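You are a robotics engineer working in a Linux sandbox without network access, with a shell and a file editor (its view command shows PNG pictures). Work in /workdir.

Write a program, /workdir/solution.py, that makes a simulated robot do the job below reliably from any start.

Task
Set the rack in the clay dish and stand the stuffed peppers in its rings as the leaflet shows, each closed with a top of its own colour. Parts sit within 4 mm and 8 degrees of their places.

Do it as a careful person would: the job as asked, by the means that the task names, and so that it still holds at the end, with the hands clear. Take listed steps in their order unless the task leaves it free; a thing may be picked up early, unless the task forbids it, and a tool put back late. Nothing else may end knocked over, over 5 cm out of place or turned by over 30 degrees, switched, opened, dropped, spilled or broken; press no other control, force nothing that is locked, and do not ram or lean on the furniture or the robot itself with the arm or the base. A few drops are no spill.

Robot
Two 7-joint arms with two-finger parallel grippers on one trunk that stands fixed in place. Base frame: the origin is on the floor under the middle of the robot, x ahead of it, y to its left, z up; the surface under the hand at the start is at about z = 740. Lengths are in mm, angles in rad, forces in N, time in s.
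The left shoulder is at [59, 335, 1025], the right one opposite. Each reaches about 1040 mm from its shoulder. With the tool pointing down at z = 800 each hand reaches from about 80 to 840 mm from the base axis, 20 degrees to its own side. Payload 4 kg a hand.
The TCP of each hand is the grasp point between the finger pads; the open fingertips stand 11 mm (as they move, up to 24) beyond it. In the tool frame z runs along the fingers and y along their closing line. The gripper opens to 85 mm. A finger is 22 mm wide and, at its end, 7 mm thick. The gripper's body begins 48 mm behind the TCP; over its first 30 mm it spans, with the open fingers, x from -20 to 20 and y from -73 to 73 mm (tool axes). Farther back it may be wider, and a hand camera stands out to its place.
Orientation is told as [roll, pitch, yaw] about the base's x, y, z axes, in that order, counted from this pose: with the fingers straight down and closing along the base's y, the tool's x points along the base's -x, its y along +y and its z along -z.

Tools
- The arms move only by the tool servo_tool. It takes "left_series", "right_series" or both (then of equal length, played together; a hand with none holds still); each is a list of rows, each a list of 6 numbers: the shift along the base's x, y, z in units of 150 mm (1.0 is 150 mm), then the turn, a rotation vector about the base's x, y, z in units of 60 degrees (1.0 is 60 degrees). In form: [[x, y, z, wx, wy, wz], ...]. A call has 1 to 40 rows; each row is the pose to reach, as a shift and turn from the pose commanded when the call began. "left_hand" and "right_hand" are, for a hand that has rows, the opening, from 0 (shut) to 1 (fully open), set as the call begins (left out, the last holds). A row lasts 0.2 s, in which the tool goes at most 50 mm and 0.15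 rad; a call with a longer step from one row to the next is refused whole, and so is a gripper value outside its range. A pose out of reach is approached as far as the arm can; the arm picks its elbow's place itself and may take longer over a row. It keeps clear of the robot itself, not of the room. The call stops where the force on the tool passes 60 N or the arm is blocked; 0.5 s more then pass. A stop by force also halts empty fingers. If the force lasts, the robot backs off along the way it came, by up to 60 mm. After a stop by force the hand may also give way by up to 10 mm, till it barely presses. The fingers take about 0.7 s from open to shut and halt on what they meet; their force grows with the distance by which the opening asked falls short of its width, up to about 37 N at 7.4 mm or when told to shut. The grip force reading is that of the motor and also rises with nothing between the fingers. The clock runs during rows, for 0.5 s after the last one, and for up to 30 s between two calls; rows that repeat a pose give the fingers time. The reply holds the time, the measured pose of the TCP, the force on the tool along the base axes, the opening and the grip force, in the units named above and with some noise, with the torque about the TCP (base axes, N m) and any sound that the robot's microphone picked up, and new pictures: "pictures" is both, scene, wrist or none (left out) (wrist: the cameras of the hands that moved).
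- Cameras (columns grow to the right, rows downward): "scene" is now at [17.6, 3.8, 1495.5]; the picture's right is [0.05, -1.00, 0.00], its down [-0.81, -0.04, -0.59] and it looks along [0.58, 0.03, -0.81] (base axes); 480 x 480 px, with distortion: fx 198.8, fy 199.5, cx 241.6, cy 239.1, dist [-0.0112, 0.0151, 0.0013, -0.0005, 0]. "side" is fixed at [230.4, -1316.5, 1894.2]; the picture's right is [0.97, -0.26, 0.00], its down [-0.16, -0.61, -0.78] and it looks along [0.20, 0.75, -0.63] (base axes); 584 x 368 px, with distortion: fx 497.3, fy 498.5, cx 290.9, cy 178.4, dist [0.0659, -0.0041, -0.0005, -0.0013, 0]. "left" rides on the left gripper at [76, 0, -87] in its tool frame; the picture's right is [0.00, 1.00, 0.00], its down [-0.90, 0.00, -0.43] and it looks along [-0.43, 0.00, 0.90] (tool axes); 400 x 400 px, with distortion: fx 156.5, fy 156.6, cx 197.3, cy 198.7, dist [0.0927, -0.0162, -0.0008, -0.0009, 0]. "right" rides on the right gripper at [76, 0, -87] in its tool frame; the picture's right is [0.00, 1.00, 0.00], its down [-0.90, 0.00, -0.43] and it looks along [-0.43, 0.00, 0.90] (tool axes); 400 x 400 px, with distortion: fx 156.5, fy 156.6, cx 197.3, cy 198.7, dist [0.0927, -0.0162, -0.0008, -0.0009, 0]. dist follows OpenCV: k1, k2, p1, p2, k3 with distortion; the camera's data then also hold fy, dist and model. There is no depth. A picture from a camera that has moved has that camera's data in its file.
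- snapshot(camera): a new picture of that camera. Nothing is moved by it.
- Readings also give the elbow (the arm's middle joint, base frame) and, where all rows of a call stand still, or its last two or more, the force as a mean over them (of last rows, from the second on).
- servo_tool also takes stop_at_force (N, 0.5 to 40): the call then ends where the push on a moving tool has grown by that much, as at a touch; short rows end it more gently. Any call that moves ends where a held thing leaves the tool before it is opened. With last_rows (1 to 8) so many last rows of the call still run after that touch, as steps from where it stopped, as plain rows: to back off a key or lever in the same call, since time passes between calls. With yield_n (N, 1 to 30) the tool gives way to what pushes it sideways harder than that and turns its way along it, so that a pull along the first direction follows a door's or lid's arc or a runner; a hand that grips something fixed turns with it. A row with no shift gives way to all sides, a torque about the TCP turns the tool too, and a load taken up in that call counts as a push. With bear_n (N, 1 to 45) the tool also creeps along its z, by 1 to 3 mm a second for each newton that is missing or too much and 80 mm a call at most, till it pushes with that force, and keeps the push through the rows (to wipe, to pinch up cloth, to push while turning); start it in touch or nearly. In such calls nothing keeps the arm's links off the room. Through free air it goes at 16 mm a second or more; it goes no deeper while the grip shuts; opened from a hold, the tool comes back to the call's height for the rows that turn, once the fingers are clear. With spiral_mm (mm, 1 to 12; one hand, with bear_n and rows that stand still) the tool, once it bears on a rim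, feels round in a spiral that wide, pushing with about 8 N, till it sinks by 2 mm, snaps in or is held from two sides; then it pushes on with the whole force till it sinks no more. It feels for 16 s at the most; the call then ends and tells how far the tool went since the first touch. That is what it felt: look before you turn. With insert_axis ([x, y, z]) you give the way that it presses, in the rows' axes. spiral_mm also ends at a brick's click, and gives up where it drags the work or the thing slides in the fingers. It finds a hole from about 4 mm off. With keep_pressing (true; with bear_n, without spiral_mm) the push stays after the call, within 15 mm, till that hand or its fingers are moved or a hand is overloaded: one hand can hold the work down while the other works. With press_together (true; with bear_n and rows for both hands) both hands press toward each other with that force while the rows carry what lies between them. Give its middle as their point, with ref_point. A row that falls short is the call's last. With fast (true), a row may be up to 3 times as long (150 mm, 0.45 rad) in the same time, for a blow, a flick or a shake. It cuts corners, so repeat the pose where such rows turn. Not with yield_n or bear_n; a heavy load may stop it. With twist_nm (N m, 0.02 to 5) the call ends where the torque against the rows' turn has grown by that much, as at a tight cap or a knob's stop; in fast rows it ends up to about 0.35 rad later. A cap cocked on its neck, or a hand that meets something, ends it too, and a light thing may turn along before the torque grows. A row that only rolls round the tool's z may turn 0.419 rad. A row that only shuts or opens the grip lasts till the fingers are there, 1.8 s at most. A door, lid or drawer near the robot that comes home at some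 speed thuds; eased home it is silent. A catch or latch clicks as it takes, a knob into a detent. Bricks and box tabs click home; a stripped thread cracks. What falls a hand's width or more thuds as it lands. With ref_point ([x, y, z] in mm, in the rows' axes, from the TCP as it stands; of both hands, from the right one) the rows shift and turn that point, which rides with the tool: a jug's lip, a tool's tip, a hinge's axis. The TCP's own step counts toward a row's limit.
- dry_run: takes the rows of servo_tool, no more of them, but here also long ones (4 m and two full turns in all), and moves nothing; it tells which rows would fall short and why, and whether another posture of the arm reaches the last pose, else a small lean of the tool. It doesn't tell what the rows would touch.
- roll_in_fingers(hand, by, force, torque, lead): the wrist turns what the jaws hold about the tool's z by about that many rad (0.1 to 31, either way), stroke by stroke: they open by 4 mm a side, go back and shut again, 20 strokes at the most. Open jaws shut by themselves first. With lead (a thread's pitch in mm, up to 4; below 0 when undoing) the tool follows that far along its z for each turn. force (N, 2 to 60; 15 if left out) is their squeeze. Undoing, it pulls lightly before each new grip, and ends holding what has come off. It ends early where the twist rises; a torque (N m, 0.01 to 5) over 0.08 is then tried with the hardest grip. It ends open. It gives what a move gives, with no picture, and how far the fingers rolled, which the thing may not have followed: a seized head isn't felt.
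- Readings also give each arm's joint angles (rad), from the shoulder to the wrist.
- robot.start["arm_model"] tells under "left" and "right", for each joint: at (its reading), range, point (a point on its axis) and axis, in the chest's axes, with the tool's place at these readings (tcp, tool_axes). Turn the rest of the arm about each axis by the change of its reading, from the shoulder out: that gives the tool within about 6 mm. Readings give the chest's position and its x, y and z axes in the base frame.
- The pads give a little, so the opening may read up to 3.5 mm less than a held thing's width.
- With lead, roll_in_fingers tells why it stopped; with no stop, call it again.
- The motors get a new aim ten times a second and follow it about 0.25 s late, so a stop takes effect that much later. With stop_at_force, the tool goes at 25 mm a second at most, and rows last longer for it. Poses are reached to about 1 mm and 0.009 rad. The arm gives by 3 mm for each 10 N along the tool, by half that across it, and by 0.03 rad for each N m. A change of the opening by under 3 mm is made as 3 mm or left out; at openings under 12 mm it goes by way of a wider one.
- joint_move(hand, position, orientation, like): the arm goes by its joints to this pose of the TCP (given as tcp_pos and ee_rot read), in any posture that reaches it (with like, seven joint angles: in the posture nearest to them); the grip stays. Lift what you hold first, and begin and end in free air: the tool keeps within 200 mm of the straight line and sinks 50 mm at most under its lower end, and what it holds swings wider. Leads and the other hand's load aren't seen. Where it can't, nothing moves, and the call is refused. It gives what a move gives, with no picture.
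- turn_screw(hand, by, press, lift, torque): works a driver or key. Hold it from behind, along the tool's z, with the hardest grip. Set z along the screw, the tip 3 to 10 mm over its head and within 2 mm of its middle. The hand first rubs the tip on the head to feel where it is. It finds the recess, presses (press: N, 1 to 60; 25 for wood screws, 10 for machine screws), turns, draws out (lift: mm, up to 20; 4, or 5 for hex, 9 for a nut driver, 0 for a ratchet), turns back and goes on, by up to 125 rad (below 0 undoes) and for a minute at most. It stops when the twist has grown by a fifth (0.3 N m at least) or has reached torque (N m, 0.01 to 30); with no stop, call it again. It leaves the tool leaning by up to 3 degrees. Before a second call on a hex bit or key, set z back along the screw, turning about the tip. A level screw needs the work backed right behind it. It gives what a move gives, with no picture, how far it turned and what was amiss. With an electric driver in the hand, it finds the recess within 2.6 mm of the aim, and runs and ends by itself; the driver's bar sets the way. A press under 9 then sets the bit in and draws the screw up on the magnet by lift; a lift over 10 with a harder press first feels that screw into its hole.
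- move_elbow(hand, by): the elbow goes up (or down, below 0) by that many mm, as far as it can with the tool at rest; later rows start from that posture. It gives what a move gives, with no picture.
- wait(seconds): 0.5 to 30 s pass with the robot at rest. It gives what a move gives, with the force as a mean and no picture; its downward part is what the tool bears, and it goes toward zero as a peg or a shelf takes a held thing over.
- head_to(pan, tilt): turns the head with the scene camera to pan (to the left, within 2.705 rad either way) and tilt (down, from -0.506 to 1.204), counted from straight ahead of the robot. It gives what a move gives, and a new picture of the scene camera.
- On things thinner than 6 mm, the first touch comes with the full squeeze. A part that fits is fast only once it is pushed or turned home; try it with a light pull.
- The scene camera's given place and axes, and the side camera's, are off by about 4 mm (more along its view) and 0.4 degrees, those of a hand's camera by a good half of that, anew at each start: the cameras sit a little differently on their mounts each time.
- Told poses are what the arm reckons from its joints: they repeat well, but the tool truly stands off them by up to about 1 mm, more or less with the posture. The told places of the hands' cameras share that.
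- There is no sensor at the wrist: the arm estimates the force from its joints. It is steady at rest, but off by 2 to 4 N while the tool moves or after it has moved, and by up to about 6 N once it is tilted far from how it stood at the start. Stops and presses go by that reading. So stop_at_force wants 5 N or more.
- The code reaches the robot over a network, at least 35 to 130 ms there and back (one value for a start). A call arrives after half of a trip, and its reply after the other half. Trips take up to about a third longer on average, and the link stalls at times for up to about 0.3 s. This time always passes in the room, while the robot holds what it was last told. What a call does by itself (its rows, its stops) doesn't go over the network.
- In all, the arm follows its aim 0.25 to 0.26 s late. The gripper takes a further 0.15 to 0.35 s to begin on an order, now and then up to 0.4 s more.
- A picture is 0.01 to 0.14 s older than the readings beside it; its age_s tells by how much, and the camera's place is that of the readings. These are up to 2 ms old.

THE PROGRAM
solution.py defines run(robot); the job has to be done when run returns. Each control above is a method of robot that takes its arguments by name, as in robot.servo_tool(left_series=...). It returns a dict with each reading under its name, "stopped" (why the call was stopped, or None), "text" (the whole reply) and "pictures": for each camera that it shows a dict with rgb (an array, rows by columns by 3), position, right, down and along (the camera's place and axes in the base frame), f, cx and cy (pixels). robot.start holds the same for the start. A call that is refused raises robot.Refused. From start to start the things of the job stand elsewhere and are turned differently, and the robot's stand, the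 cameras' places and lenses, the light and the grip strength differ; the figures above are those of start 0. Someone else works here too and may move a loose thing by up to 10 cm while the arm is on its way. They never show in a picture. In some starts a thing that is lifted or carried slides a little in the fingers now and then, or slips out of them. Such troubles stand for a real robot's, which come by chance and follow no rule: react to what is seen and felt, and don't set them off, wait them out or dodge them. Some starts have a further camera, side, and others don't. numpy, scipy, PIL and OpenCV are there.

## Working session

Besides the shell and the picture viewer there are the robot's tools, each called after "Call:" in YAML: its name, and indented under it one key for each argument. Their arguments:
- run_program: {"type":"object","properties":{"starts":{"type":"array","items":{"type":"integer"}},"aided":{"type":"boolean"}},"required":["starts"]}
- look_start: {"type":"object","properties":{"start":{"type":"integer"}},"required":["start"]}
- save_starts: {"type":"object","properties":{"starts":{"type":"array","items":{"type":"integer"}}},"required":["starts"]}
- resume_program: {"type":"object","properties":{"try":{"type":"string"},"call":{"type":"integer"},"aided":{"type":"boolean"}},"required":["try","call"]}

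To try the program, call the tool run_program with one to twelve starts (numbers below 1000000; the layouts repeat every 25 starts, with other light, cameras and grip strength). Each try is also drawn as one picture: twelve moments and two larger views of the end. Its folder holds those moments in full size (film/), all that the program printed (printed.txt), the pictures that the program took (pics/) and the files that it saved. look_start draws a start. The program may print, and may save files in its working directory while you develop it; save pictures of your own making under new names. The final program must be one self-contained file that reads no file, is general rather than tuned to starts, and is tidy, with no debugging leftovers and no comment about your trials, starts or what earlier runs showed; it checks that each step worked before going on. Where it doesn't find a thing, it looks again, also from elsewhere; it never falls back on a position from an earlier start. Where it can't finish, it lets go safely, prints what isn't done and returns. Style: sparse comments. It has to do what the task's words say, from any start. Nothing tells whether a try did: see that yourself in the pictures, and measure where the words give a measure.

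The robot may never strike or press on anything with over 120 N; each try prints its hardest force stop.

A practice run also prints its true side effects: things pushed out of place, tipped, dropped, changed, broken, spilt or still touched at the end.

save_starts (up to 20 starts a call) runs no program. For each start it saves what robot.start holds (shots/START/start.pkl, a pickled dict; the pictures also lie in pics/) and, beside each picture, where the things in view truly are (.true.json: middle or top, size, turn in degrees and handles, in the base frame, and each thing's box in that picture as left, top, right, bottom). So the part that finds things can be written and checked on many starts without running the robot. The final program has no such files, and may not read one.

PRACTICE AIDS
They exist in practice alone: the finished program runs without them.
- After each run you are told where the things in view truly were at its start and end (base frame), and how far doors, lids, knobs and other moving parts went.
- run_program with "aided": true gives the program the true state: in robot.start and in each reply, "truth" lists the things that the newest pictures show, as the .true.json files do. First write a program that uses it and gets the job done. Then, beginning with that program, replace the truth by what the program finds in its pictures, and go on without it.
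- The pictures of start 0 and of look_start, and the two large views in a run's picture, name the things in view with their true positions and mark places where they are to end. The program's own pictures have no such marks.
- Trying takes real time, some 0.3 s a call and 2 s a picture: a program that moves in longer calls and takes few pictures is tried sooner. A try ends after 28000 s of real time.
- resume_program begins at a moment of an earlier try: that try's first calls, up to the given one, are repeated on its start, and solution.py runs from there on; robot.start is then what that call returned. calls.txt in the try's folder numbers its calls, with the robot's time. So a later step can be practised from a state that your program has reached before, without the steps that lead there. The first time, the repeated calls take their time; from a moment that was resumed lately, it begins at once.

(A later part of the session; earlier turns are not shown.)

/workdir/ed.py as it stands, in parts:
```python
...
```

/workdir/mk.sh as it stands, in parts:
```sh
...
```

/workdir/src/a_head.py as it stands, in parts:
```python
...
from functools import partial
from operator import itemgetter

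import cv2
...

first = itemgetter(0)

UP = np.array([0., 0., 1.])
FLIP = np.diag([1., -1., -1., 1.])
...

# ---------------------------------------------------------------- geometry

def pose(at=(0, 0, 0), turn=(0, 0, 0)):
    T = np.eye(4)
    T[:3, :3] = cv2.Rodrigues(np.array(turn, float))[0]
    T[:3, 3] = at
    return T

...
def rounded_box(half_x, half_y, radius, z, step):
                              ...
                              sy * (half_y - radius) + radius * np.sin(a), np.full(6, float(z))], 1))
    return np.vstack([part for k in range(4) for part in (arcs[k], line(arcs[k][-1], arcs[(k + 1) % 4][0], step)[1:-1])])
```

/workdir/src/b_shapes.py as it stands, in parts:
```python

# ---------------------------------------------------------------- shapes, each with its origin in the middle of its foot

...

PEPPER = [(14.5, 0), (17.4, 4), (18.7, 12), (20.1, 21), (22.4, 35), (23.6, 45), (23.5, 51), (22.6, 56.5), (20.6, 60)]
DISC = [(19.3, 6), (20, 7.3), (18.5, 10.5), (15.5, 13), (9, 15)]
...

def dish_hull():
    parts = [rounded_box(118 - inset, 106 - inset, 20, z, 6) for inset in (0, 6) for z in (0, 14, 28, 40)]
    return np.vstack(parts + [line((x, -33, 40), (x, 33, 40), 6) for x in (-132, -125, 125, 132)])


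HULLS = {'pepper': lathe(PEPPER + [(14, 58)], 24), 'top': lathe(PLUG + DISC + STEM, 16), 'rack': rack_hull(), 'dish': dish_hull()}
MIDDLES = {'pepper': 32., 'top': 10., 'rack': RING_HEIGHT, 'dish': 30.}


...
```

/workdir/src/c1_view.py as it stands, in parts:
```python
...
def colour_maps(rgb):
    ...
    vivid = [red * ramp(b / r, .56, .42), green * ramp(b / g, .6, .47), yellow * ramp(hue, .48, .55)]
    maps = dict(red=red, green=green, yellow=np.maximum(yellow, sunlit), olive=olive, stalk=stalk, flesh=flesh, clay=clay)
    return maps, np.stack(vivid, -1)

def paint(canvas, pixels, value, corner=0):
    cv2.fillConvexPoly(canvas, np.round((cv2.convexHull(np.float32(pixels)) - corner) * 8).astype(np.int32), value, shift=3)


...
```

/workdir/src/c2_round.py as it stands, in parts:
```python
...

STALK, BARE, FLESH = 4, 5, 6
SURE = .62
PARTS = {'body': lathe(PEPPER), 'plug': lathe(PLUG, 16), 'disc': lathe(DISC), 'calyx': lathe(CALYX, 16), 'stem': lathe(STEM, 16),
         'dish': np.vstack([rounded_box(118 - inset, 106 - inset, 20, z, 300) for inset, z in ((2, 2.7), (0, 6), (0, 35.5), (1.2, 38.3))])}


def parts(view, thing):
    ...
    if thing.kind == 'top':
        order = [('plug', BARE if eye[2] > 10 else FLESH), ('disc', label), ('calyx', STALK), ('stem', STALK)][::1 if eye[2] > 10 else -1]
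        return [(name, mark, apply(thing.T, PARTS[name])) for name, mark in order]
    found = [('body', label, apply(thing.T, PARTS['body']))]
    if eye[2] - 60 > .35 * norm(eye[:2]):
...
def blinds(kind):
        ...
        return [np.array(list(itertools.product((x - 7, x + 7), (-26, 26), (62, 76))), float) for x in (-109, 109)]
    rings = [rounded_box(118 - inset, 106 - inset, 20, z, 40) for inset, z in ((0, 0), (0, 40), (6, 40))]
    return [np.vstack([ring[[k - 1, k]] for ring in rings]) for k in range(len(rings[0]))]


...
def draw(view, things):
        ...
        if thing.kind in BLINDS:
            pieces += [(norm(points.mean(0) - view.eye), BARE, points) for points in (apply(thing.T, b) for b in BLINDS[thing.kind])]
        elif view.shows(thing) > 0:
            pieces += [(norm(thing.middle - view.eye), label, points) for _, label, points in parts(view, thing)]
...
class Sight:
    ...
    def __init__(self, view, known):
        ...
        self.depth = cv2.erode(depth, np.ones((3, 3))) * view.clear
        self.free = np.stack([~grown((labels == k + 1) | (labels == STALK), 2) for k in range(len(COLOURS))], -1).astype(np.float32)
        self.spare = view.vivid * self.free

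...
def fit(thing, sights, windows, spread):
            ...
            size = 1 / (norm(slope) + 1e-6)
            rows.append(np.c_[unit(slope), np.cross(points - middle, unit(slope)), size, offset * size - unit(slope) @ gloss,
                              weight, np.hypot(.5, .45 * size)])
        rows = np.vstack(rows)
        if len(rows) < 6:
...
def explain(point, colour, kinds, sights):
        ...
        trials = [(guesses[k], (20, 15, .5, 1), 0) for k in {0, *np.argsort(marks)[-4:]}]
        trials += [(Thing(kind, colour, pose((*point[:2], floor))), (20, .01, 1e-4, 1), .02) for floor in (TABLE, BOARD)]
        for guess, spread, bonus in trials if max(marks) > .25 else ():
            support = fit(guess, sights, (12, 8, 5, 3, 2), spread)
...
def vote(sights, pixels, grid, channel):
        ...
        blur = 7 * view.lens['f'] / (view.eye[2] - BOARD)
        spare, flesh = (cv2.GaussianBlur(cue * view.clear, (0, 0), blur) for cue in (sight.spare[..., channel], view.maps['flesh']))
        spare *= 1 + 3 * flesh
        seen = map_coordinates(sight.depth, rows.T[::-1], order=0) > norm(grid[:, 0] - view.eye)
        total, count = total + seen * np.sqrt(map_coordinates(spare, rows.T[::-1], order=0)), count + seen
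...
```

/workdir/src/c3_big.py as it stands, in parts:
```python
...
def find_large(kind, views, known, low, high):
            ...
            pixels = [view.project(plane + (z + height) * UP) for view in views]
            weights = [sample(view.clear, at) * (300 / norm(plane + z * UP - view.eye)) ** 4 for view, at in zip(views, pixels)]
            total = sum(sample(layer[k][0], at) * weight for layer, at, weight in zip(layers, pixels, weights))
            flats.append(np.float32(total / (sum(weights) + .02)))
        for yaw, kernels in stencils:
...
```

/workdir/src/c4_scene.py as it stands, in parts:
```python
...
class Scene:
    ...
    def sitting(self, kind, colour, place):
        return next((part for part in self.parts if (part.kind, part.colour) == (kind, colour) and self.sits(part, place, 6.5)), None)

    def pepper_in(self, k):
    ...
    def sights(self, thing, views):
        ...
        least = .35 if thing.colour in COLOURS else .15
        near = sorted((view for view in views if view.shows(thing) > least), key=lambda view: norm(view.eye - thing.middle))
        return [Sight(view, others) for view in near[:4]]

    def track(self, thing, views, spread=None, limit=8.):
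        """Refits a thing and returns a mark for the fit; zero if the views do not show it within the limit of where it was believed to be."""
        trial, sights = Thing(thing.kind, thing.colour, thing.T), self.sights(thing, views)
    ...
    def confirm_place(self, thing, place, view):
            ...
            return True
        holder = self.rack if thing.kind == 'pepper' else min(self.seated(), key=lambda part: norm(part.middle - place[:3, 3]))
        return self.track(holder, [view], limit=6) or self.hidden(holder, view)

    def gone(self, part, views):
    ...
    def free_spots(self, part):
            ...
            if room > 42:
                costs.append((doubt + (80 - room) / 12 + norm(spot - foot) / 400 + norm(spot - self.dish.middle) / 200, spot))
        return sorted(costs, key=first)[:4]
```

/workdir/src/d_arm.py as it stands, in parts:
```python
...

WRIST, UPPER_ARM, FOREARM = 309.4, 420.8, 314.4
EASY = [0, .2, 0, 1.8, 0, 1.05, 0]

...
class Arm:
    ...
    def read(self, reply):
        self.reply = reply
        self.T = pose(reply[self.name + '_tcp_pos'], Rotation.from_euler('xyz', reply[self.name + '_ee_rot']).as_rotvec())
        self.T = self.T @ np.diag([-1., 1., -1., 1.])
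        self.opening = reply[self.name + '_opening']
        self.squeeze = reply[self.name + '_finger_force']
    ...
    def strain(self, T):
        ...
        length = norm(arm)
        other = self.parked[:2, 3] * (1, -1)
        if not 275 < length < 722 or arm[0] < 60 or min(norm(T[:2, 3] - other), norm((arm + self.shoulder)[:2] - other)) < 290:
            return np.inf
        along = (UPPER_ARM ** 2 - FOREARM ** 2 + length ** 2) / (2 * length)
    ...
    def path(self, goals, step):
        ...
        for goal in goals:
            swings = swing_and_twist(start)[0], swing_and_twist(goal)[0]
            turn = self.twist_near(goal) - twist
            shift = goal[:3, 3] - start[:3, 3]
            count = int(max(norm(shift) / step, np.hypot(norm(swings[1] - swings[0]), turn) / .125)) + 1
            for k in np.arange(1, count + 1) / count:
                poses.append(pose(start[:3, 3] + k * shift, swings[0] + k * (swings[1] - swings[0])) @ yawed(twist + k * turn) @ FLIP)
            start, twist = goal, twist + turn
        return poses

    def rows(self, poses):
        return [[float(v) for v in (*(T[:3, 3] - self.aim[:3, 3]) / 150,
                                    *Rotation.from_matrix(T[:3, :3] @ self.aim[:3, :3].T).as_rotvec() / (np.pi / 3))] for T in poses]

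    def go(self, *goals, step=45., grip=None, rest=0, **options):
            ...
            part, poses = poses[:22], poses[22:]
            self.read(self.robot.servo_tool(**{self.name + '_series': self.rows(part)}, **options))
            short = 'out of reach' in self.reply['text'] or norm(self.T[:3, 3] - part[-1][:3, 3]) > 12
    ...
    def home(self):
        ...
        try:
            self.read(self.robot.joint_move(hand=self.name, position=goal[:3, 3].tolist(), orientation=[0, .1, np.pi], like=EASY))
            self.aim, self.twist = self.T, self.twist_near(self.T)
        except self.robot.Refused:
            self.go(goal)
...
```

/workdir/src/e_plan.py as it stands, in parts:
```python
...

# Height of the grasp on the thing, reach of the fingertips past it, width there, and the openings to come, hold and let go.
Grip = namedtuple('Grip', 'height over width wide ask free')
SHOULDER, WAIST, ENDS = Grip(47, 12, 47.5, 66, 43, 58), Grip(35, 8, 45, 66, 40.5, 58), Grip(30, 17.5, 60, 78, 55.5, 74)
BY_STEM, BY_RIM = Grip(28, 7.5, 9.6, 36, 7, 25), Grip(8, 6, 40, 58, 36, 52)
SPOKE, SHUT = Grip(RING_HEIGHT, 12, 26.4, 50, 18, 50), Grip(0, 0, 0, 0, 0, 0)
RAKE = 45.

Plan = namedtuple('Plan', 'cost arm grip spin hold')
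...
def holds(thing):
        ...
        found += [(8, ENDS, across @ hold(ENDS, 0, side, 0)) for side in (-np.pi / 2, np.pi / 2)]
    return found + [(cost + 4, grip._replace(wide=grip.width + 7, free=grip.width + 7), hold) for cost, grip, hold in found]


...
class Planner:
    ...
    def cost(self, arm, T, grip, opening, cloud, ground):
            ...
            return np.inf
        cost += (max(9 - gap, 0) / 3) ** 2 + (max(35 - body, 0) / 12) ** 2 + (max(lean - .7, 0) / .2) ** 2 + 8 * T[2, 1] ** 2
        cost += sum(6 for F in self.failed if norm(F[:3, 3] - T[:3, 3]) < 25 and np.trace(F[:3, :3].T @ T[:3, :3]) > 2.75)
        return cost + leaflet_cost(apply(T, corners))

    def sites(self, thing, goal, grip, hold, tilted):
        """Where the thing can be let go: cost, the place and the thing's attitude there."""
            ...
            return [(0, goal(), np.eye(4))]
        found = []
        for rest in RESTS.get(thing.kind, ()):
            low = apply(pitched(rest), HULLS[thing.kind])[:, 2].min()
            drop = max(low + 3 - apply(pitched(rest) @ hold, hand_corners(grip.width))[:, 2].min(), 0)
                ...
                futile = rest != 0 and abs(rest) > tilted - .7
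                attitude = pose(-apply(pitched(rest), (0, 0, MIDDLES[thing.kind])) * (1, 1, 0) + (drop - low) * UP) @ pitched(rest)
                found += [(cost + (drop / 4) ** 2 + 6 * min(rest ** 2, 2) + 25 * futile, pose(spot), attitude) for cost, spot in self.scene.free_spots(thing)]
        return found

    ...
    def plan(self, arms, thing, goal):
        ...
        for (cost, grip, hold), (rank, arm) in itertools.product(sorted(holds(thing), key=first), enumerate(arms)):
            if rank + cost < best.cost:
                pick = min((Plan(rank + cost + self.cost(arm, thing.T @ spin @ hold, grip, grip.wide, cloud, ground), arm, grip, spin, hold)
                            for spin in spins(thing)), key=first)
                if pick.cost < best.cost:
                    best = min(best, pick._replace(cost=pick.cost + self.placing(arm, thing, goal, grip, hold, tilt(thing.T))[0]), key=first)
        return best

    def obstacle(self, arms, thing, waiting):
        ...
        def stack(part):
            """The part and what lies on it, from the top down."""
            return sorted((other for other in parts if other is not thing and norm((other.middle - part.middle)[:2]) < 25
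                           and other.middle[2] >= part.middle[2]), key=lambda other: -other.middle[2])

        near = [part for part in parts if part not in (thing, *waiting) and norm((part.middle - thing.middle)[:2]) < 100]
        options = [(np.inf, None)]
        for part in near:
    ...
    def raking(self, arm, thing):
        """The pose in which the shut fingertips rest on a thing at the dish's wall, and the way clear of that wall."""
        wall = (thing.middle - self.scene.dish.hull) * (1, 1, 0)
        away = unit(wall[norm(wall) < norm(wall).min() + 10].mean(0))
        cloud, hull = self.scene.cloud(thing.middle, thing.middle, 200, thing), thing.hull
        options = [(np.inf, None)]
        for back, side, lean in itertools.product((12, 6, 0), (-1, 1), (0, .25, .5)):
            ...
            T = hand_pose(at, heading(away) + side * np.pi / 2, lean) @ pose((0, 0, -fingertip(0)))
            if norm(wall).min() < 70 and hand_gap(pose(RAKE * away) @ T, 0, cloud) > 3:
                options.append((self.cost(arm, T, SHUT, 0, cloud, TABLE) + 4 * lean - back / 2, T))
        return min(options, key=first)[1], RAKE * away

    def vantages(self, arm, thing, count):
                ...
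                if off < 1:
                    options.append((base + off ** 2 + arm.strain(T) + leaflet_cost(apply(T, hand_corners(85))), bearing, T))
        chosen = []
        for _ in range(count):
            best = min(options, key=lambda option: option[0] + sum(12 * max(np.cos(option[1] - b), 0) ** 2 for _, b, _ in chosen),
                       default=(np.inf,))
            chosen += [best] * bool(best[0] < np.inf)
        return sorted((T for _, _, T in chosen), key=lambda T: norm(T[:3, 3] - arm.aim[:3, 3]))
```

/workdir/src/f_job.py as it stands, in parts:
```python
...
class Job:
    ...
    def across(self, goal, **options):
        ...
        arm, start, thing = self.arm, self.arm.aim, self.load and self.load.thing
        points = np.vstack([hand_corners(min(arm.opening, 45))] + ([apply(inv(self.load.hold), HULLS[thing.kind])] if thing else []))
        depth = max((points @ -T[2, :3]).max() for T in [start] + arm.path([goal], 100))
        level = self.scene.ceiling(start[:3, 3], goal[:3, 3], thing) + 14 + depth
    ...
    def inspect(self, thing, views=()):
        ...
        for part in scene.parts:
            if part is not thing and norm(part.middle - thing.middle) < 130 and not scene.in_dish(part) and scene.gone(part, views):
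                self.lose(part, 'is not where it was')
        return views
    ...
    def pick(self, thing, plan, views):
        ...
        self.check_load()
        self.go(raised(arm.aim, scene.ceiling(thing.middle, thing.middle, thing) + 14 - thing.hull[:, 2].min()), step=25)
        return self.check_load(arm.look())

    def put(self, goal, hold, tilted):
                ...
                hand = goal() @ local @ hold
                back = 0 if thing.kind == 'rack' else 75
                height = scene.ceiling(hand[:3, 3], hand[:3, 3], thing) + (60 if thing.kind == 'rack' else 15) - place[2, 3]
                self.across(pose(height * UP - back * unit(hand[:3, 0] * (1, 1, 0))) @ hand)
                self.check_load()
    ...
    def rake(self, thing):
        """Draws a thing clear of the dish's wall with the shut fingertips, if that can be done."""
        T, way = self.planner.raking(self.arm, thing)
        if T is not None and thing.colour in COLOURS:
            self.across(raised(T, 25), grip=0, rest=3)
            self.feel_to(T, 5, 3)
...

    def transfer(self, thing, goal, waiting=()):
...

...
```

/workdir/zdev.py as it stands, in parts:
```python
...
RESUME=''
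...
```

View /workdir/pics/leaf.png

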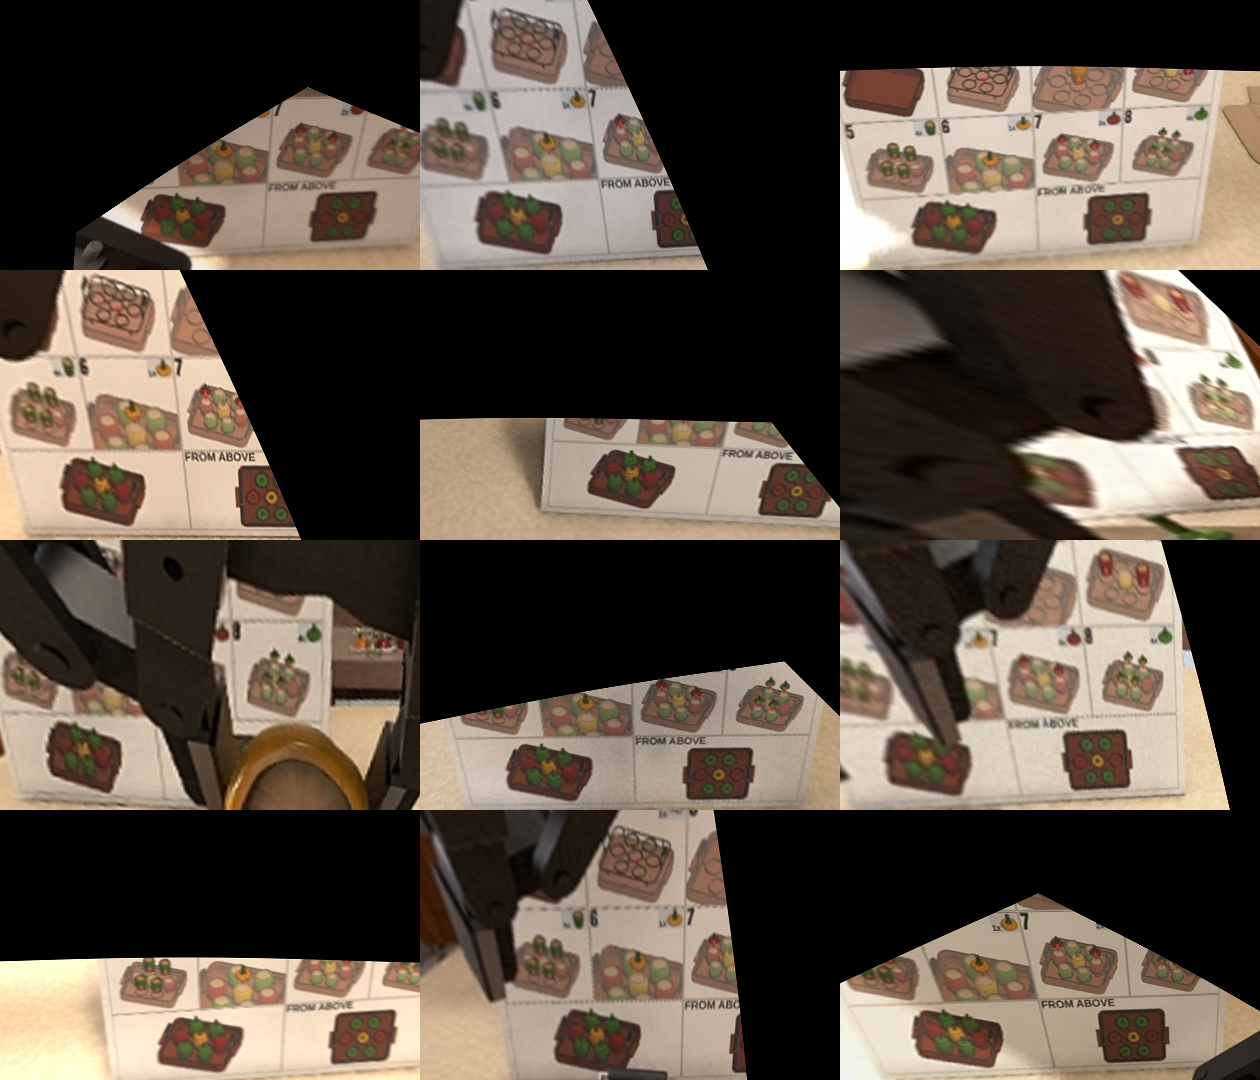

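```bash
cd /workdir; grep -n '.\{121,\}' src/*.py | cut -c1-60 | wc -l; cat > unused.py <<'E'
import ast,re,collections
src=open('/workdir/final.py').read();t=ast.parse(src)
names=collections.Counter()
for n in ast.walk(t):
    if isinstance(n,ast.Name) and isinstance(n.ctx,ast.Load): names[n.id]+=1
    if isinstance(n,ast.Attribute) and isinstance(n.ctx,ast.Load): names[n.attr]+=1
for n in ast.walk(t):
    if isinstance(n,(ast.FunctionDef,ast.ClassDef)) and not names[n.name] and not n.name.startswith('__'): print('def',n.name)
    if isinstance(n,ast.Name) and isinstance(n.ctx,ast.Store) and not names[n.id] and n.id!='_': print('var',n.id,n.lineno)
    if isinstance(n,ast.Attribute) and isinstance(n.ctx,ast.Store) and not names[n.attr]: print('attr',n.attr,n.lineno)
    if isinstance(n,ast.alias) and not names[(n.asname or n.name)]: print('import',n.name)
    if isinstance(n,ast.FunctionDef):
        used={m.id for m in ast.walk(n) if isinstance(m,ast.Name) and isinstance(m.ctx,ast.Load)}
        for a in n.args.args:
            if a.arg not in used and a.arg!='self': print('arg',n.name,a.arg)
        for m in ast.walk(n):
            if isinstance(m,ast.Name) and isinstance(m.ctx,ast.Store) and m.id not in used and m.id!='_': print('local',n.name,m.id)
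E
python unused.py; grep -n '.\{121,\}' src/*.py | cut -c1-50
```

```text
45
src/a_head.py:101:    return np.vstack([part for k
src/b_shapes.py:2:# ------------------------------
src/b_shapes.py:45:HULLS = {'pepper': lathe(PEPPER
src/c1_view.py:99:    maps = dict(red=red, green=g
src/c1_view.py:104:    cv2.fillConvexPoly(canvas, 
src/c2_round.py:6:PARTS = {'body': lathe(PEPPER), 
src/c2_round.py:7:         'dish': np.vstack([roun
src/c2_round.py:17:        order = [('plug', BARE 
src/c2_round.py:43:            pieces += [(norm(po
src/c2_round.py:66:        self.free = np.stack([~
src/c2_round.py:184:            rows.append(np.c_[
src/c2_round.py:219:        trials += [(Thing(kind
src/c2_round.py:261:        spare, flesh = (cv2.Ga
src/c3_big.py:47:            weights = [sample(vie
src/c4_scene.py:74:        return next((part for p
src/c4_scene.py:93:        near = sorted((view for
src/c4_scene.py:97:        """Refits a thing and r
src/c4_scene.py:125:        holder = self.rack if 
src/c4_scene.py:190:        for mark, part in sear
src/c4_scene.py:215:                costs.append((
src/d_arm.py:34:        self.T = pose(reply[self.n
src/d_arm.py:49:        if not 275 < length < 722 
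src/d_arm.py:73:                poses.append(pose(
src/d_arm.py:79:                                  
src/d_arm.py:104:            self.read(self.robot.
src/e_plan.py:5:# Height of the grasp on the thing
src/e_plan.py:36:    return found + [(cost + 4, gr
src/e_plan.py:76:        cost += (max(9 - gap, 0) 
src/e_plan.py:77:        cost += sum(6 for F in se
src/e_plan.py:90:                attitude = pose(-
src/e_plan.py:91:                found += [(cost +
src/e_plan.py:114:                pick = min((Plan
src/e_plan.py:117:                    best = min(b
src/e_plan.py:126:            return sorted((other
src/e_plan.py:129:        near = [part for part in
src/e_plan.py:169:                    options.appe
src/e_plan.py:172:            best = min(options, 
src/f_job.py:63:        points = np.vstack([hand_c
src/f_job.py:152:            if part is not thing 
src/f_job.py:198:        self.go(raised(arm.aim, s
src/f_job.py:213:                height = scene.ce
src/f_job.py:258:        self.use(self.arm_for(thi
src/f_job.py:301:        """What is still to be do
src/f_job.py:309:                [(f'close the {co
src/f_job.py:323:            thing = min(fitting, 
```

```bash
cd /workdir && cp -r src src_bak4 && python - <<'E'
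from ed import sub
sub('src/a_head.py',
'''    return np.vstack([part for k in range(4) for part in (arcs[k], line(arcs[k][-1], arcs[(k + 1) % 4][0], step)[1:-1])])
''','''    sides = [line(arcs[k][-1], arcs[(k + 1) % 4][0], step)[1:-1] for k in range(4)]
    return np.vstack([part for pair in zip(arcs, sides) for part in pair])
''',
'''first = itemgetter(0)

UP =''','''UP =''',
'''# ---------------------------------------------------------------- geometry

''','''# ---------------------------------------------------------------- geometry

def first(pair):
    return pair[0]


''',
'''from operator import itemgetter
''','')
sub('src/b_shapes.py',
'''shapes, each with its origin in the middle of its foot''','''shapes (origin: the middle of the foot)''',
'''HULLS = {'pepper': lathe(PEPPER + [(14, 58)], 24), 'top': lathe(PLUG + DISC + STEM, 16), 'rack': rack_hull(), 'dish': dish_hull()}
''','''HULLS = {'pepper': lathe(PEPPER + [(14, 58)], 24), 'top': lathe(PLUG + DISC + STEM, 16),
         'rack': rack_hull(), 'dish': dish_hull()}
''',
'''PEPPER = [(14.5, 0)''','''# Profiles as radius and height.
PEPPER = [(14.5, 0)''')
sub('src/c1_view.py',
'''    maps = dict(red=red, green=green, yellow=np.maximum(yellow, sunlit), olive=olive, stalk=stalk, flesh=flesh, clay=clay)
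''','''    yellow = np.maximum(yellow, sunlit)
    maps = dict(red=red, green=green, yellow=yellow, olive=olive, stalk=stalk, flesh=flesh, clay=clay)
''',
'''    cv2.fillConvexPoly(canvas, np.round((cv2.convexHull(np.float32(pixels)) - corner) * 8).astype(np.int32), value, shift=3)
''','''    hull = cv2.convexHull(np.float32(pixels)) - corner
    cv2.fillConvexPoly(canvas, np.round(hull * 8).astype(np.int32), value, shift=3)
''')
sub('src/c2_round.py',
'''STALK, BARE, FLESH = 4, 5, 6
SURE = .62
PARTS = {'body': lathe(PEPPER), 'plug': lathe(PLUG, 16), 'disc': lathe(DISC), 'calyx': lathe(CALYX, 16), 'stem': lathe(STEM, 16),
         'dish': np.vstack([rounded_box(118 - inset, 106 - inset, 20, z, 300) for inset, z in ((2, 2.7), (0, 6), (0, 35.5), (1.2, 38.3))])}
''','''# Labels in a drawn picture; 1 to 3 stand for the COLOURS.
STALK, BARE, FLESH = 4, 5, 6

# Marks run from 0 to 1; above this one a find is believed.
SURE = .62

PARTS = {'body': lathe(PEPPER), 'plug': lathe(PLUG, 16), 'disc': lathe(DISC), 'calyx': lathe(CALYX, 16),
         'stem': lathe(STEM, 16), 'dish': dish_rings(((2, 2.7), (0, 6), (0, 35.5), (1.2, 38.3)), 300).reshape(-1, 3)}
''',
'''        order = [('plug', BARE if eye[2] > 10 else FLESH), ('disc', label), ('calyx', STALK), ('stem', STALK)][::1 if eye[2] > 10 else -1]
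        return [(name, mark, apply(thing.T, PARTS[name])) for name, mark in order]
''','''        above = eye[2] > 10
        order = [('plug', BARE if above else FLESH), ('disc', label), ('calyx', STALK), ('stem', STALK)]
        return [(name, mark, apply(thing.T, PARTS[name])) for name, mark in (order if above else order[::-1])]
''',
'''    rings = [rounded_box(118 - inset, 106 - inset, 20, z, 40) for inset, z in ((0, 0), (0, 40), (6, 40))]
    return [np.vstack([ring[[k - 1, k]] for ring in rings]) for k in range(len(rings[0]))]
''','''    rings = dish_rings(((0, 0), (0, 40), (6, 40)), 40)
    return [np.vstack([ring[[k - 1, k]] for ring in rings]) for k in range(len(rings[0]))]
''',
'''            pieces += [(norm(points.mean(0) - view.eye), BARE, points) for points in (apply(thing.T, b) for b in BLINDS[thing.kind])]
''','''            placed = [apply(thing.T, blind) for blind in BLINDS[thing.kind]]
            pieces += [(norm(points.mean(0) - view.eye), BARE, points) for points in placed]
''',
'''        self.free = np.stack([~grown((labels == k + 1) | (labels == STALK), 2) for k in range(len(COLOURS))], -1).astype(np.float32)
''','''        taken = [grown((labels == k + 1) | (labels == STALK), 2) for k in range(len(COLOURS))]
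        self.free = np.float32(~np.stack(taken, -1))
''',
'''            rows.append(np.c_[unit(slope), np.cross(points - middle, unit(slope)), size, offset * size - unit(slope) @ gloss,
                              weight, np.hypot(.5, .45 * size)])
''','''            rows.append(np.c_[unit(slope), np.cross(points - middle, unit(slope)), size,
                              offset * size - unit(slope) @ gloss, weight, np.hypot(.5, .45 * size)])
''',
'''        trials += [(Thing(kind, colour, pose((*point[:2], floor))), (20, .01, 1e-4, 1), .02) for floor in (TABLE, BOARD)]
''','''        trials += [(Thing(kind, colour, pose((*point[:2], z))), (20, .01, 1e-4, 1), .02) for z in (TABLE, BOARD)]
''',
'''        spare, flesh = (cv2.GaussianBlur(cue * view.clear, (0, 0), blur) for cue in (sight.spare[..., channel], view.maps['flesh']))
''','''        spare, flesh = (cv2.GaussianBlur(cue * view.clear, (0, 0), blur)
                        for cue in (sight.spare[..., channel], view.maps['flesh']))
''')
sub('src/c2_round.py',
'''dish_rings(((2, 2.7), (0, 6), (0, 35.5), (1.2, 38.3)), 300).reshape(-1, 3)}''','''np.vstack(dish_rings([(2, 2.7), (0, 6), (0, 35.5), (1.2, 38.3)], 300))}''',
'''dish_rings(((0, 0), (0, 40), (6, 40)), 40)''','''dish_rings([(0, 0), (0, 40), (6, 40)], 40)''')
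sub('src/b_shapes.py',
'''def dish_hull():
    parts = [rounded_box(118 - inset, 106 - inset, 20, z, 6) for inset in (0, 6) for z in (0, 14, 28, 40)]
''','''def dish_rings(profile, step):
    """Rings round the dish's wall, each given by its inset and height."""
    return [rounded_box(118 - inset, 106 - inset, 20, z, step) for inset, z in profile]


def dish_hull():
    parts = dish_rings(itertools.product((0, 6), (0, 14, 28, 40)), 6)
''')
sub('src/c3_big.py',
'''            weights = [sample(view.clear, at) * (300 / norm(plane + z * UP - view.eye)) ** 4 for view, at in zip(views, pixels)]
''','''            weights = [sample(view.clear, at) * (300 / norm(plane + z * UP - view.eye)) ** 4
                       for view, at in zip(views, pixels)]
''')
sub('src/c4_scene.py',
'''        return next((part for part in self.parts if (part.kind, part.colour) == (kind, colour) and self.sits(part, place, 6.5)), None)
''','''        alike = [part for part in self.parts if (part.kind, part.colour) == (kind, colour)]
        return next((part for part in alike if self.sits(part, place, 6.5)), None)
''',
'''        near = sorted((view for view in views if view.shows(thing) > least), key=lambda view: norm(view.eye - thing.middle))
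''','''        near = [view for view in views if view.shows(thing) > least]
        near.sort(key=lambda view: norm(view.eye - thing.middle))
''',
'''"""Refits a thing and returns a mark for the fit; zero if the views do not show it within the limit of where it was believed to be."""''',
'''"""Refits a thing and returns a mark; zero if the views do not show it within the limit of its place."""''',
'''        holder = self.rack if thing.kind == 'pepper' else min(self.seated(), key=lambda part: norm(part.middle - place[:3, 3]))
''','''        holder = self.rack if thing.kind == 'pepper' else self.sitting('pepper', thing.colour, raised(place, -TOP_SEAT))
''',
'''        return self.track(holder, [view], limit=6) or self.hidden(holder, view)
''','''        return holder and (self.track(holder, [view], limit=6) or self.hidden(holder, view))
''',
'''        found = []
        for mark, part in search(views, self.things, colours, (*np.subtract(middle, reach), TABLE + 8), (*np.add(middle, reach), high), faintest):
''','''        box = (*np.subtract(middle, reach), TABLE + 8), (*np.add(middle, reach), high)
        found = []
        for mark, part in search(views, self.things, colours, *box, faintest):
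''',
'''                costs.append((doubt + (80 - room) / 12 + norm(spot - foot) / 400 + norm(spot - self.dish.middle) / 200, spot))
''','''                detour = norm(spot - foot) / 400 + norm(spot - self.dish.middle) / 200
                costs.append((doubt + (80 - room) / 12 + detour, spot))
''')
sub('src/d_arm.py',
'''        self.T = pose(reply[self.name + '_tcp_pos'], Rotation.from_euler('xyz', reply[self.name + '_ee_rot']).as_rotvec())
        self.T = self.T @ np.diag([-1., 1., -1., 1.])
''','''        turn = Rotation.from_euler('xyz', reply[self.name + '_ee_rot']).as_rotvec()
        self.T = pose(reply[self.name + '_tcp_pos'], turn) @ np.diag([-1., 1., -1., 1.])
''',
'''        other = self.parked[:2, 3] * (1, -1)
        if not 275 < length < 722 or arm[0] < 60 or min(norm(T[:2, 3] - other), norm((arm + self.shoulder)[:2] - other)) < 290:
''','''        other_hand = self.parked[:2, 3] * (1, -1)
        room = min(norm(T[:2, 3] - other_hand), norm((arm + self.shoulder)[:2] - other_hand))
        if not 275 < length < 722 or arm[0] < 60 or room < 290:
''',
'''            swings = swing_and_twist(start)[0], swing_and_twist(goal)[0]
            turn = self.twist_near(goal) - twist
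            shift = goal[:3, 3] - start[:3, 3]
            count = int(max(norm(shift) / step, np.hypot(norm(swings[1] - swings[0]), turn) / .125)) + 1
            for k in np.arange(1, count + 1) / count:
                poses.append(pose(start[:3, 3] + k * shift, swings[0] + k * (swings[1] - swings[0])) @ yawed(twist + k * turn) @ FLIP)
''','''            lean = swing_and_twist(start)[0]
            swing = swing_and_twist(goal)[0] - lean
            turn = self.twist_near(goal) - twist
            shift = goal[:3, 3] - start[:3, 3]
            count = int(max(norm(shift) / step, np.hypot(norm(swing), turn) / .125)) + 1
            for k in np.arange(1, count + 1) / count:
                poses.append(pose(start[:3, 3] + k * shift, lean + k * swing) @ yawed(twist + k * turn) @ FLIP)
''',
'''    def rows(self, poses):
        return [[float(v) for v in (*(T[:3, 3] - self.aim[:3, 3]) / 150,
                                    *Rotation.from_matrix(T[:3, :3] @ self.aim[:3, :3].T).as_rotvec() / (np.pi / 3))] for T in poses]
''','''    def row(self, T):
        turn = Rotation.from_matrix(T[:3, :3] @ self.aim[:3, :3].T).as_rotvec()
        return np.r_[(T[:3, 3] - self.aim[:3, 3]) / 150, turn / (np.pi / 3)].tolist()
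''',
'''{self.name + '_series': self.rows(part)}''','''{self.name + '_series': [self.row(T) for T in part]}''',
'''            self.read(self.robot.joint_move(hand=self.name, position=goal[:3, 3].tolist(), orientation=[0, .1, np.pi], like=EASY))
''','''            self.read(self.robot.joint_move(hand=self.name, position=goal[:3, 3].tolist(),
                                            orientation=[0, .1, np.pi], like=EASY))
''',
'''WRIST, UPPER_ARM, FOREARM = 309.4, 420.8, 314.4
EASY =''','''WRIST, UPPER_ARM, FOREARM = 309.4, 420.8, 314.4
EASY_POSTURE =''','''like=EASY)''','''like=EASY_POSTURE)''')
sub('src/e_plan.py',
'''# Height of the grasp on the thing, reach of the fingertips past it, width there, and the openings to come, hold and let go.
Grip = namedtuple('Grip', 'height over width wide ask free')
SHOULDER, WAIST, ENDS = Grip(47, 12, 47.5, 66, 43, 58), Grip(35, 8, 45, 66, 40.5, 58), Grip(30, 17.5, 60, 78, 55.5, 74)
BY_STEM, BY_RIM = Grip(28, 7.5, 9.6, 36, 7, 25), Grip(8, 6, 40, 58, 36, 52)
SPOKE, SHUT = Grip(RING_HEIGHT, 12, 26.4, 50, 18, 50), Grip(0, 0, 0, 0, 0, 0)
RAKE = 45.
''','''# Height of the grasp on the thing, reach of the fingertips past it, width there; openings to come, hold and let go.
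Grip = namedtuple('Grip', 'height over width wide ask free')
SHOULDER = Grip(47, 12, 47.5, 66, 43, 58)
WAIST = Grip(35, 8, 45, 66, 40.5, 58)
ENDS = Grip(30, 17.5, 60, 78, 55.5, 74)
BY_STEM = Grip(28, 7.5, 9.6, 36, 7, 25)
BY_RIM = Grip(8, 6, 40, 58, 36, 52)
SPOKE = Grip(RING_HEIGHT, 12, 26.4, 50, 18, 50)
SHUT = Grip(0, 0, 0, 0, 0, 0)
''',
'''    return found + [(cost + 4, grip._replace(wide=grip.width + 7, free=grip.width + 7), hold) for cost, grip, hold in found]
''','''    narrow = [(cost + 4, grip._replace(wide=grip.width + 7, free=grip.width + 7), T) for cost, grip, T in found]
    return found + narrow
''',
'''        cost += (max(9 - gap, 0) / 3) ** 2 + (max(35 - body, 0) / 12) ** 2 + (max(lean - .7, 0) / .2) ** 2 + 8 * T[2, 1] ** 2
        cost += sum(6 for F in self.failed if norm(F[:3, 3] - T[:3, 3]) < 25 and np.trace(F[:3, :3].T @ T[:3, :3]) > 2.75)
        return cost + leaflet_cost(apply(T, corners))
''','''        cost += (max(9 - gap, 0) / 3) ** 2 + (max(35 - body, 0) / 12) ** 2
        cost += (max(lean - .7, 0) / .2) ** 2 + 8 * T[2, 1] ** 2
        tried = sum(norm(F[:3, 3] - T[:3, 3]) < 25 and np.trace(F[:3, :3].T @ T[:3, :3]) > 2.75 for F in self.failed)
        return cost + 6 * tried + leaflet_cost(apply(T, corners))
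''',
'''                attitude = pose(-apply(pitched(rest), (0, 0, MIDDLES[thing.kind])) * (1, 1, 0) + (drop - low) * UP) @ pitched(rest)
                found += [(cost + (drop / 4) ** 2 + 6 * min(rest ** 2, 2) + 25 * futile, pose(spot), attitude) for cost, spot in self.scene.free_spots(thing)]
''','''                attitude = pose((-MIDDLES[thing.kind] * np.sin(rest), 0, drop - low)) @ pitched(rest)
                extra = (drop / 4) ** 2 + 6 * min(rest ** 2, 2) + 25 * futile
                found += [(cost + extra, pose(spot), attitude) for cost, spot in self.scene.free_spots(thing)]
''',
'''            if rank + cost < best.cost:
                pick = min((Plan(rank + cost + self.cost(arm, thing.T @ spin @ hold, grip, grip.wide, cloud, ground), arm, grip, spin, hold)
                            for spin in spins(thing)), key=first)
                if pick.cost < best.cost:
                    best = min(best, pick._replace(cost=pick.cost + self.placing(arm, thing, goal, grip, hold, tilt(thing.T))[0]), key=first)
''','''            if rank + cost >= best.cost:
                continue
            picking, spin = min(((self.cost(arm, thing.T @ spin @ hold, grip, grip.wide, cloud, ground), spin)
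                                 for spin in spins(thing)), key=first)
            if rank + cost + picking < best.cost:
                placing = self.placing(arm, thing, goal, grip, hold, tilt(thing.T))[0]
                best = min(best, Plan(rank + cost + picking + placing, arm, grip, spin, hold), key=first)
''',
'''            return sorted((other for other in parts if other is not thing and norm((other.middle - part.middle)[:2]) < 25
                           and other.middle[2] >= part.middle[2]), key=lambda other: -other.middle[2])

        near = [part for part in parts if part not in (thing, *waiting) and norm((part.middle - thing.middle)[:2]) < 100]
''','''            pile = [other for other in parts if other is not thing and apart(other, part) < 25]
            return sorted((other for other in pile if other.middle[2] >= part.middle[2]), key=lambda p: -p.middle[2])

        def apart(one, other):
            return norm((one.middle - other.middle)[:2])

        near = [part for part in parts if part not in (thing, *waiting) and apart(part, thing) < 100]
''',
'''        away = unit(wall[norm(wall) < norm(wall).min() + 10].mean(0))
''','''        away = unit(wall[norm(wall) < norm(wall).min() + 10].mean(0))
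        stroke = pose(45 * away)
''',
'''hand_gap(pose(RAKE * away) @ T, 0, cloud) > 3''','''hand_gap(stroke @ T, 0, cloud) > 3''',
'''        return min(options, key=first)[1], RAKE * away
''','''        return min(options, key=first)[1], stroke
''',
'''and the way clear of that wall."""''','''and a stroke away from it."""''',
'''                    options.append((base + off ** 2 + arm.strain(T) + leaflet_cost(apply(T, hand_corners(85))), bearing, T))
        chosen = []
        for _ in range(count):
            best = min(options, key=lambda option: option[0] + sum(12 * max(np.cos(option[1] - b), 0) ** 2 for _, b, _ in chosen),
                       default=(np.inf,))
            chosen += [best] * bool(best[0] < np.inf)
        return sorted((T for _, _, T in chosen), key=lambda T: norm(T[:3, 3] - arm.aim[:3, 3]))
''','''                    cost = base + off ** 2 + arm.strain(T) + leaflet_cost(apply(T, hand_corners(85)))
                    options.append((cost, bearing, T))
        options, chosen = [option for option in options if option[0] < np.inf], []
        while options and len(chosen) < count:
            _, taken, best = min(options, key=first)
            chosen.append(best)
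            options = [(cost + 12 * max(np.cos(bearing - taken), 0) ** 2, bearing, T) for cost, bearing, T in options]
        return sorted(chosen, key=lambda T: norm(T[:3, 3] - arm.aim[:3, 3]))
''')
sub('src/f_job.py',
'''        points = np.vstack([hand_corners(min(arm.opening, 45))] + ([apply(inv(self.load.hold), HULLS[thing.kind])] if thing else []))
''','''        points = hand_corners(min(arm.opening, 45))
        if thing:
            points = np.vstack([points, apply(inv(self.load.hold), HULLS[thing.kind])])
''',
'''            if part is not thing and norm(part.middle - thing.middle) < 130 and not scene.in_dish(part) and scene.gone(part, views):
''','''            neighbour = part is not thing and norm(part.middle - thing.middle) < 130 and not scene.in_dish(part)
            if neighbour and scene.gone(part, views):
''',
'''        self.go(raised(arm.aim, scene.ceiling(thing.middle, thing.middle, thing) + 14 - thing.hull[:, 2].min()), step=25)
''','''        lift = scene.ceiling(thing.middle, thing.middle, thing) + 14 - thing.hull[:, 2].min()
        self.go(raised(arm.aim, lift), step=25)
''',
'''                back = 0 if thing.kind == 'rack' else 75
                height = scene.ceiling(hand[:3, 3], hand[:3, 3], thing) + (60 if thing.kind == 'rack' else 15) - place[2, 3]
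''','''                back, above = (0, 60) if thing.kind == 'rack' else (75, 15)
                height = scene.ceiling(hand[:3, 3], hand[:3, 3], thing) + above - place[2, 3]
''',
'''        T, way = self.planner.raking(self.arm, thing)
''','''        T, stroke = self.planner.raking(self.arm, thing)
''',
'''            self.arm.go(self.arm.aim, self.arm.aim, self.arm.aim, pose(way) @ self.arm.aim, step=3, bear_n=5)
''','''            self.arm.go(*[self.arm.aim] * 3, stroke @ self.arm.aim, step=3, bear_n=5)
''',
'''        self.use(self.arm_for(thing.middle[1] if thing.kind == 'rack' or not goal else (2 * thing.middle[1] + goal()[1, 3]) / 3))
''','''        end = goal()[:3, 3] if goal and thing.kind != 'rack' else thing.middle
        self.use(self.arm_for((2 * thing.middle[1] + end[1]) / 3))
''',
'''        """What is still to be done, in the leaflet's order: a name, the kind and colour needed, and the place for it."""
''','''        """What is still to be done, in the leaflet's order: a name, the kind and colour needed, and its place."""
''',
'''        rings = [(k, colour) for k, (colour, _) in enumerate(PATTERN)]
        return ([(f'stand a {colour} pepper in ring {k + 1}', ('pepper', colour), partial(scene.pepper_place, k))
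                 for k, colour in rings if not scene.pepper_in(k)] +
                [(f'close the {colour} pepper in ring {k + 1}', ('top', colour), scene.pepper_in(k) and partial(scene.top_place, k, scene.pepper_in(k)))
                 for k, colour in rings if not scene.top_on(k)])
''','''        peppers, tops = [], []
        for k, (colour, _) in enumerate(PATTERN):
            pepper, name = scene.pepper_in(k), f'{colour} pepper in ring {k + 1}'
            if not pepper:
                peppers.append((f'stand a {name}', ('pepper', colour), partial(scene.pepper_place, k)))
            if not scene.top_on(k):
                tops.append((f'close the {name}', ('top', colour), pepper and partial(scene.top_place, k, pepper)))
        return peppers + tops
''',
'''            thing = min(fitting, key=lambda thing: norm(thing.middle - goal()[:3, 3]) + 500 * (tilt(thing.T) > 1) - 2000 * (thing in strays))
''','''            thing = min(fitting, key=lambda t: (t not in strays, tilt(t.T) > 1, norm(t.middle - goal()[:3, 3])))
''')
E
sed -i "s/r\[0\] is not None and r\[0\]\[:3,3\],r\[1\]))/r[0] is not None and r[0][:3,3],r[1][:3,3]))/" zdev.py; ./mk.sh 0.; python unused.py; grep -n '.\{121,\}' src/*.py
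```

```text
1716 solution.py
```

```bash
cd /workdir && sed -n 92,103p src/c1_view.py; cat hist.py; python hist.py 028 | cut -c1-220; python hist.py 031 | cut -c1-220
```

```text
    olive = ramp(g / r, .82, 1.) * ramp(b / g, .85, .7) * ramp(r, 230, 190)
    stalk = ramp(b / g, .36, .46) * ramp(b / g, .8, .66) * ramp(g / r, .92, 1.04)
    sunlit = ramp(r, 238, 250) * ramp(g, 225, 245) * ramp((g - b) / r, .02, .4)
    hue = (g - b) / np.maximum(r - b, 1)
    clay = ramp(hue, .39, .32) * ramp(hue, .08, .15) * ramp(b / r, .85, .72)
    flesh = ramp(hue, .58, .7) * ramp(b / g, .88, .82) * ramp(b / g, .45, .55) * ramp(g / r, 1.08, 1.02)
    vivid = [red * ramp(b / r, .56, .42), green * ramp(b / g, .6, .47), yellow * ramp(hue, .48, .55)]
    yellow = np.maximum(yellow, sunlit)
    maps = dict(red=red, green=green, yellow=yellow, olive=olive, stalk=stalk, flesh=flesh, clay=clay)
    return maps, np.stack(vivid, -1)


from rl import *
import re
for name in [os.path.basename(r) for a in sys.argv[1:] for r in sorted(glob.glob('/workdir/runs/'+a+'*'))]:
    L=pickle.load(open('runs/'+name+'/log.pkl','rb'));last=None;s=''
    for d in L:
        if d['tag']!='snapshot': continue
        t={tkind(x)[0]:x for x in d['truth'] if tkind(x) and tkind(x)[0] in('dish','rack')}
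        if len(t)<2 or t['rack']['centre'][2]>800 or norm(np.subtract(t['rack']['centre'],t['dish']['centre'])[:2])>9: continue
        k=(tuple(t['dish']['centre'][:2]),tuple(t['rack']['centre'][:2]))
        if k!=last: s+=f" | {d['n']}: {np.int32(k[1])-np.int32(k[0])}"
        last=k
    txt=open('runs/'+name+'/log.txt').read()
    print(name,s)
028_start150  | 43: [0 1] | 123: [0 0]
028_start151  | 43: [0 1] | 152: [-1  1] | 156: [-1  2]
028_start153  | 43: [-2  0] | 174: [-1  0]
028_start155  | 42: [0 1]
028_start156  | 43: [-1  1]
028_start157  | 42: [-1  0]
028_start158  | 43: [ 0 -2] | 72: [ 1 -2]
028_start159  | 41: [0 1] | 182: [0 2]
028_start160  | 42: [0 0]
028_start161  | 71: [ 1 -1]
031_start200  | 43: [ 0 -1]
031_start201  | 43: [0 0] | 152: [-1  1] | 199: [0 2]
031_start202  | 99: [ 0 -1] | 180: [0 0] | 469: [ 0 -1] | 567: [0 0]
031_start203  | 43: [1 1] | 188: [1 0]
031_start204  | 69: [1 1]
031_start205  | 42: [0 1]
031_start206  | 43: [ 1 -1] | 67: [1 1]
031_start207  | 41: [0 1] | 95: [0 0]
031_start208  | 41: [0 0] | 70: [ 0 -1]
031_start209  | 41: [0 1] | 120: [0 0]
031_start210  | 71: [1 1] | 103: [1 2]
031_start211  | 43: [ 1 -1] | 304: [ 0 -1]
```

```bash
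cd /workdir && python - <<'E'
from ed import sub
sub('src/f_job.py',
'''            except (Setback, self.robot.Refused) as setback:
''','''            except (Setback, self.robot.Refused, ValueError, cv2.error) as setback:
''')
E
./mk.sh 0.22
```

```text
1716 solution.py
```

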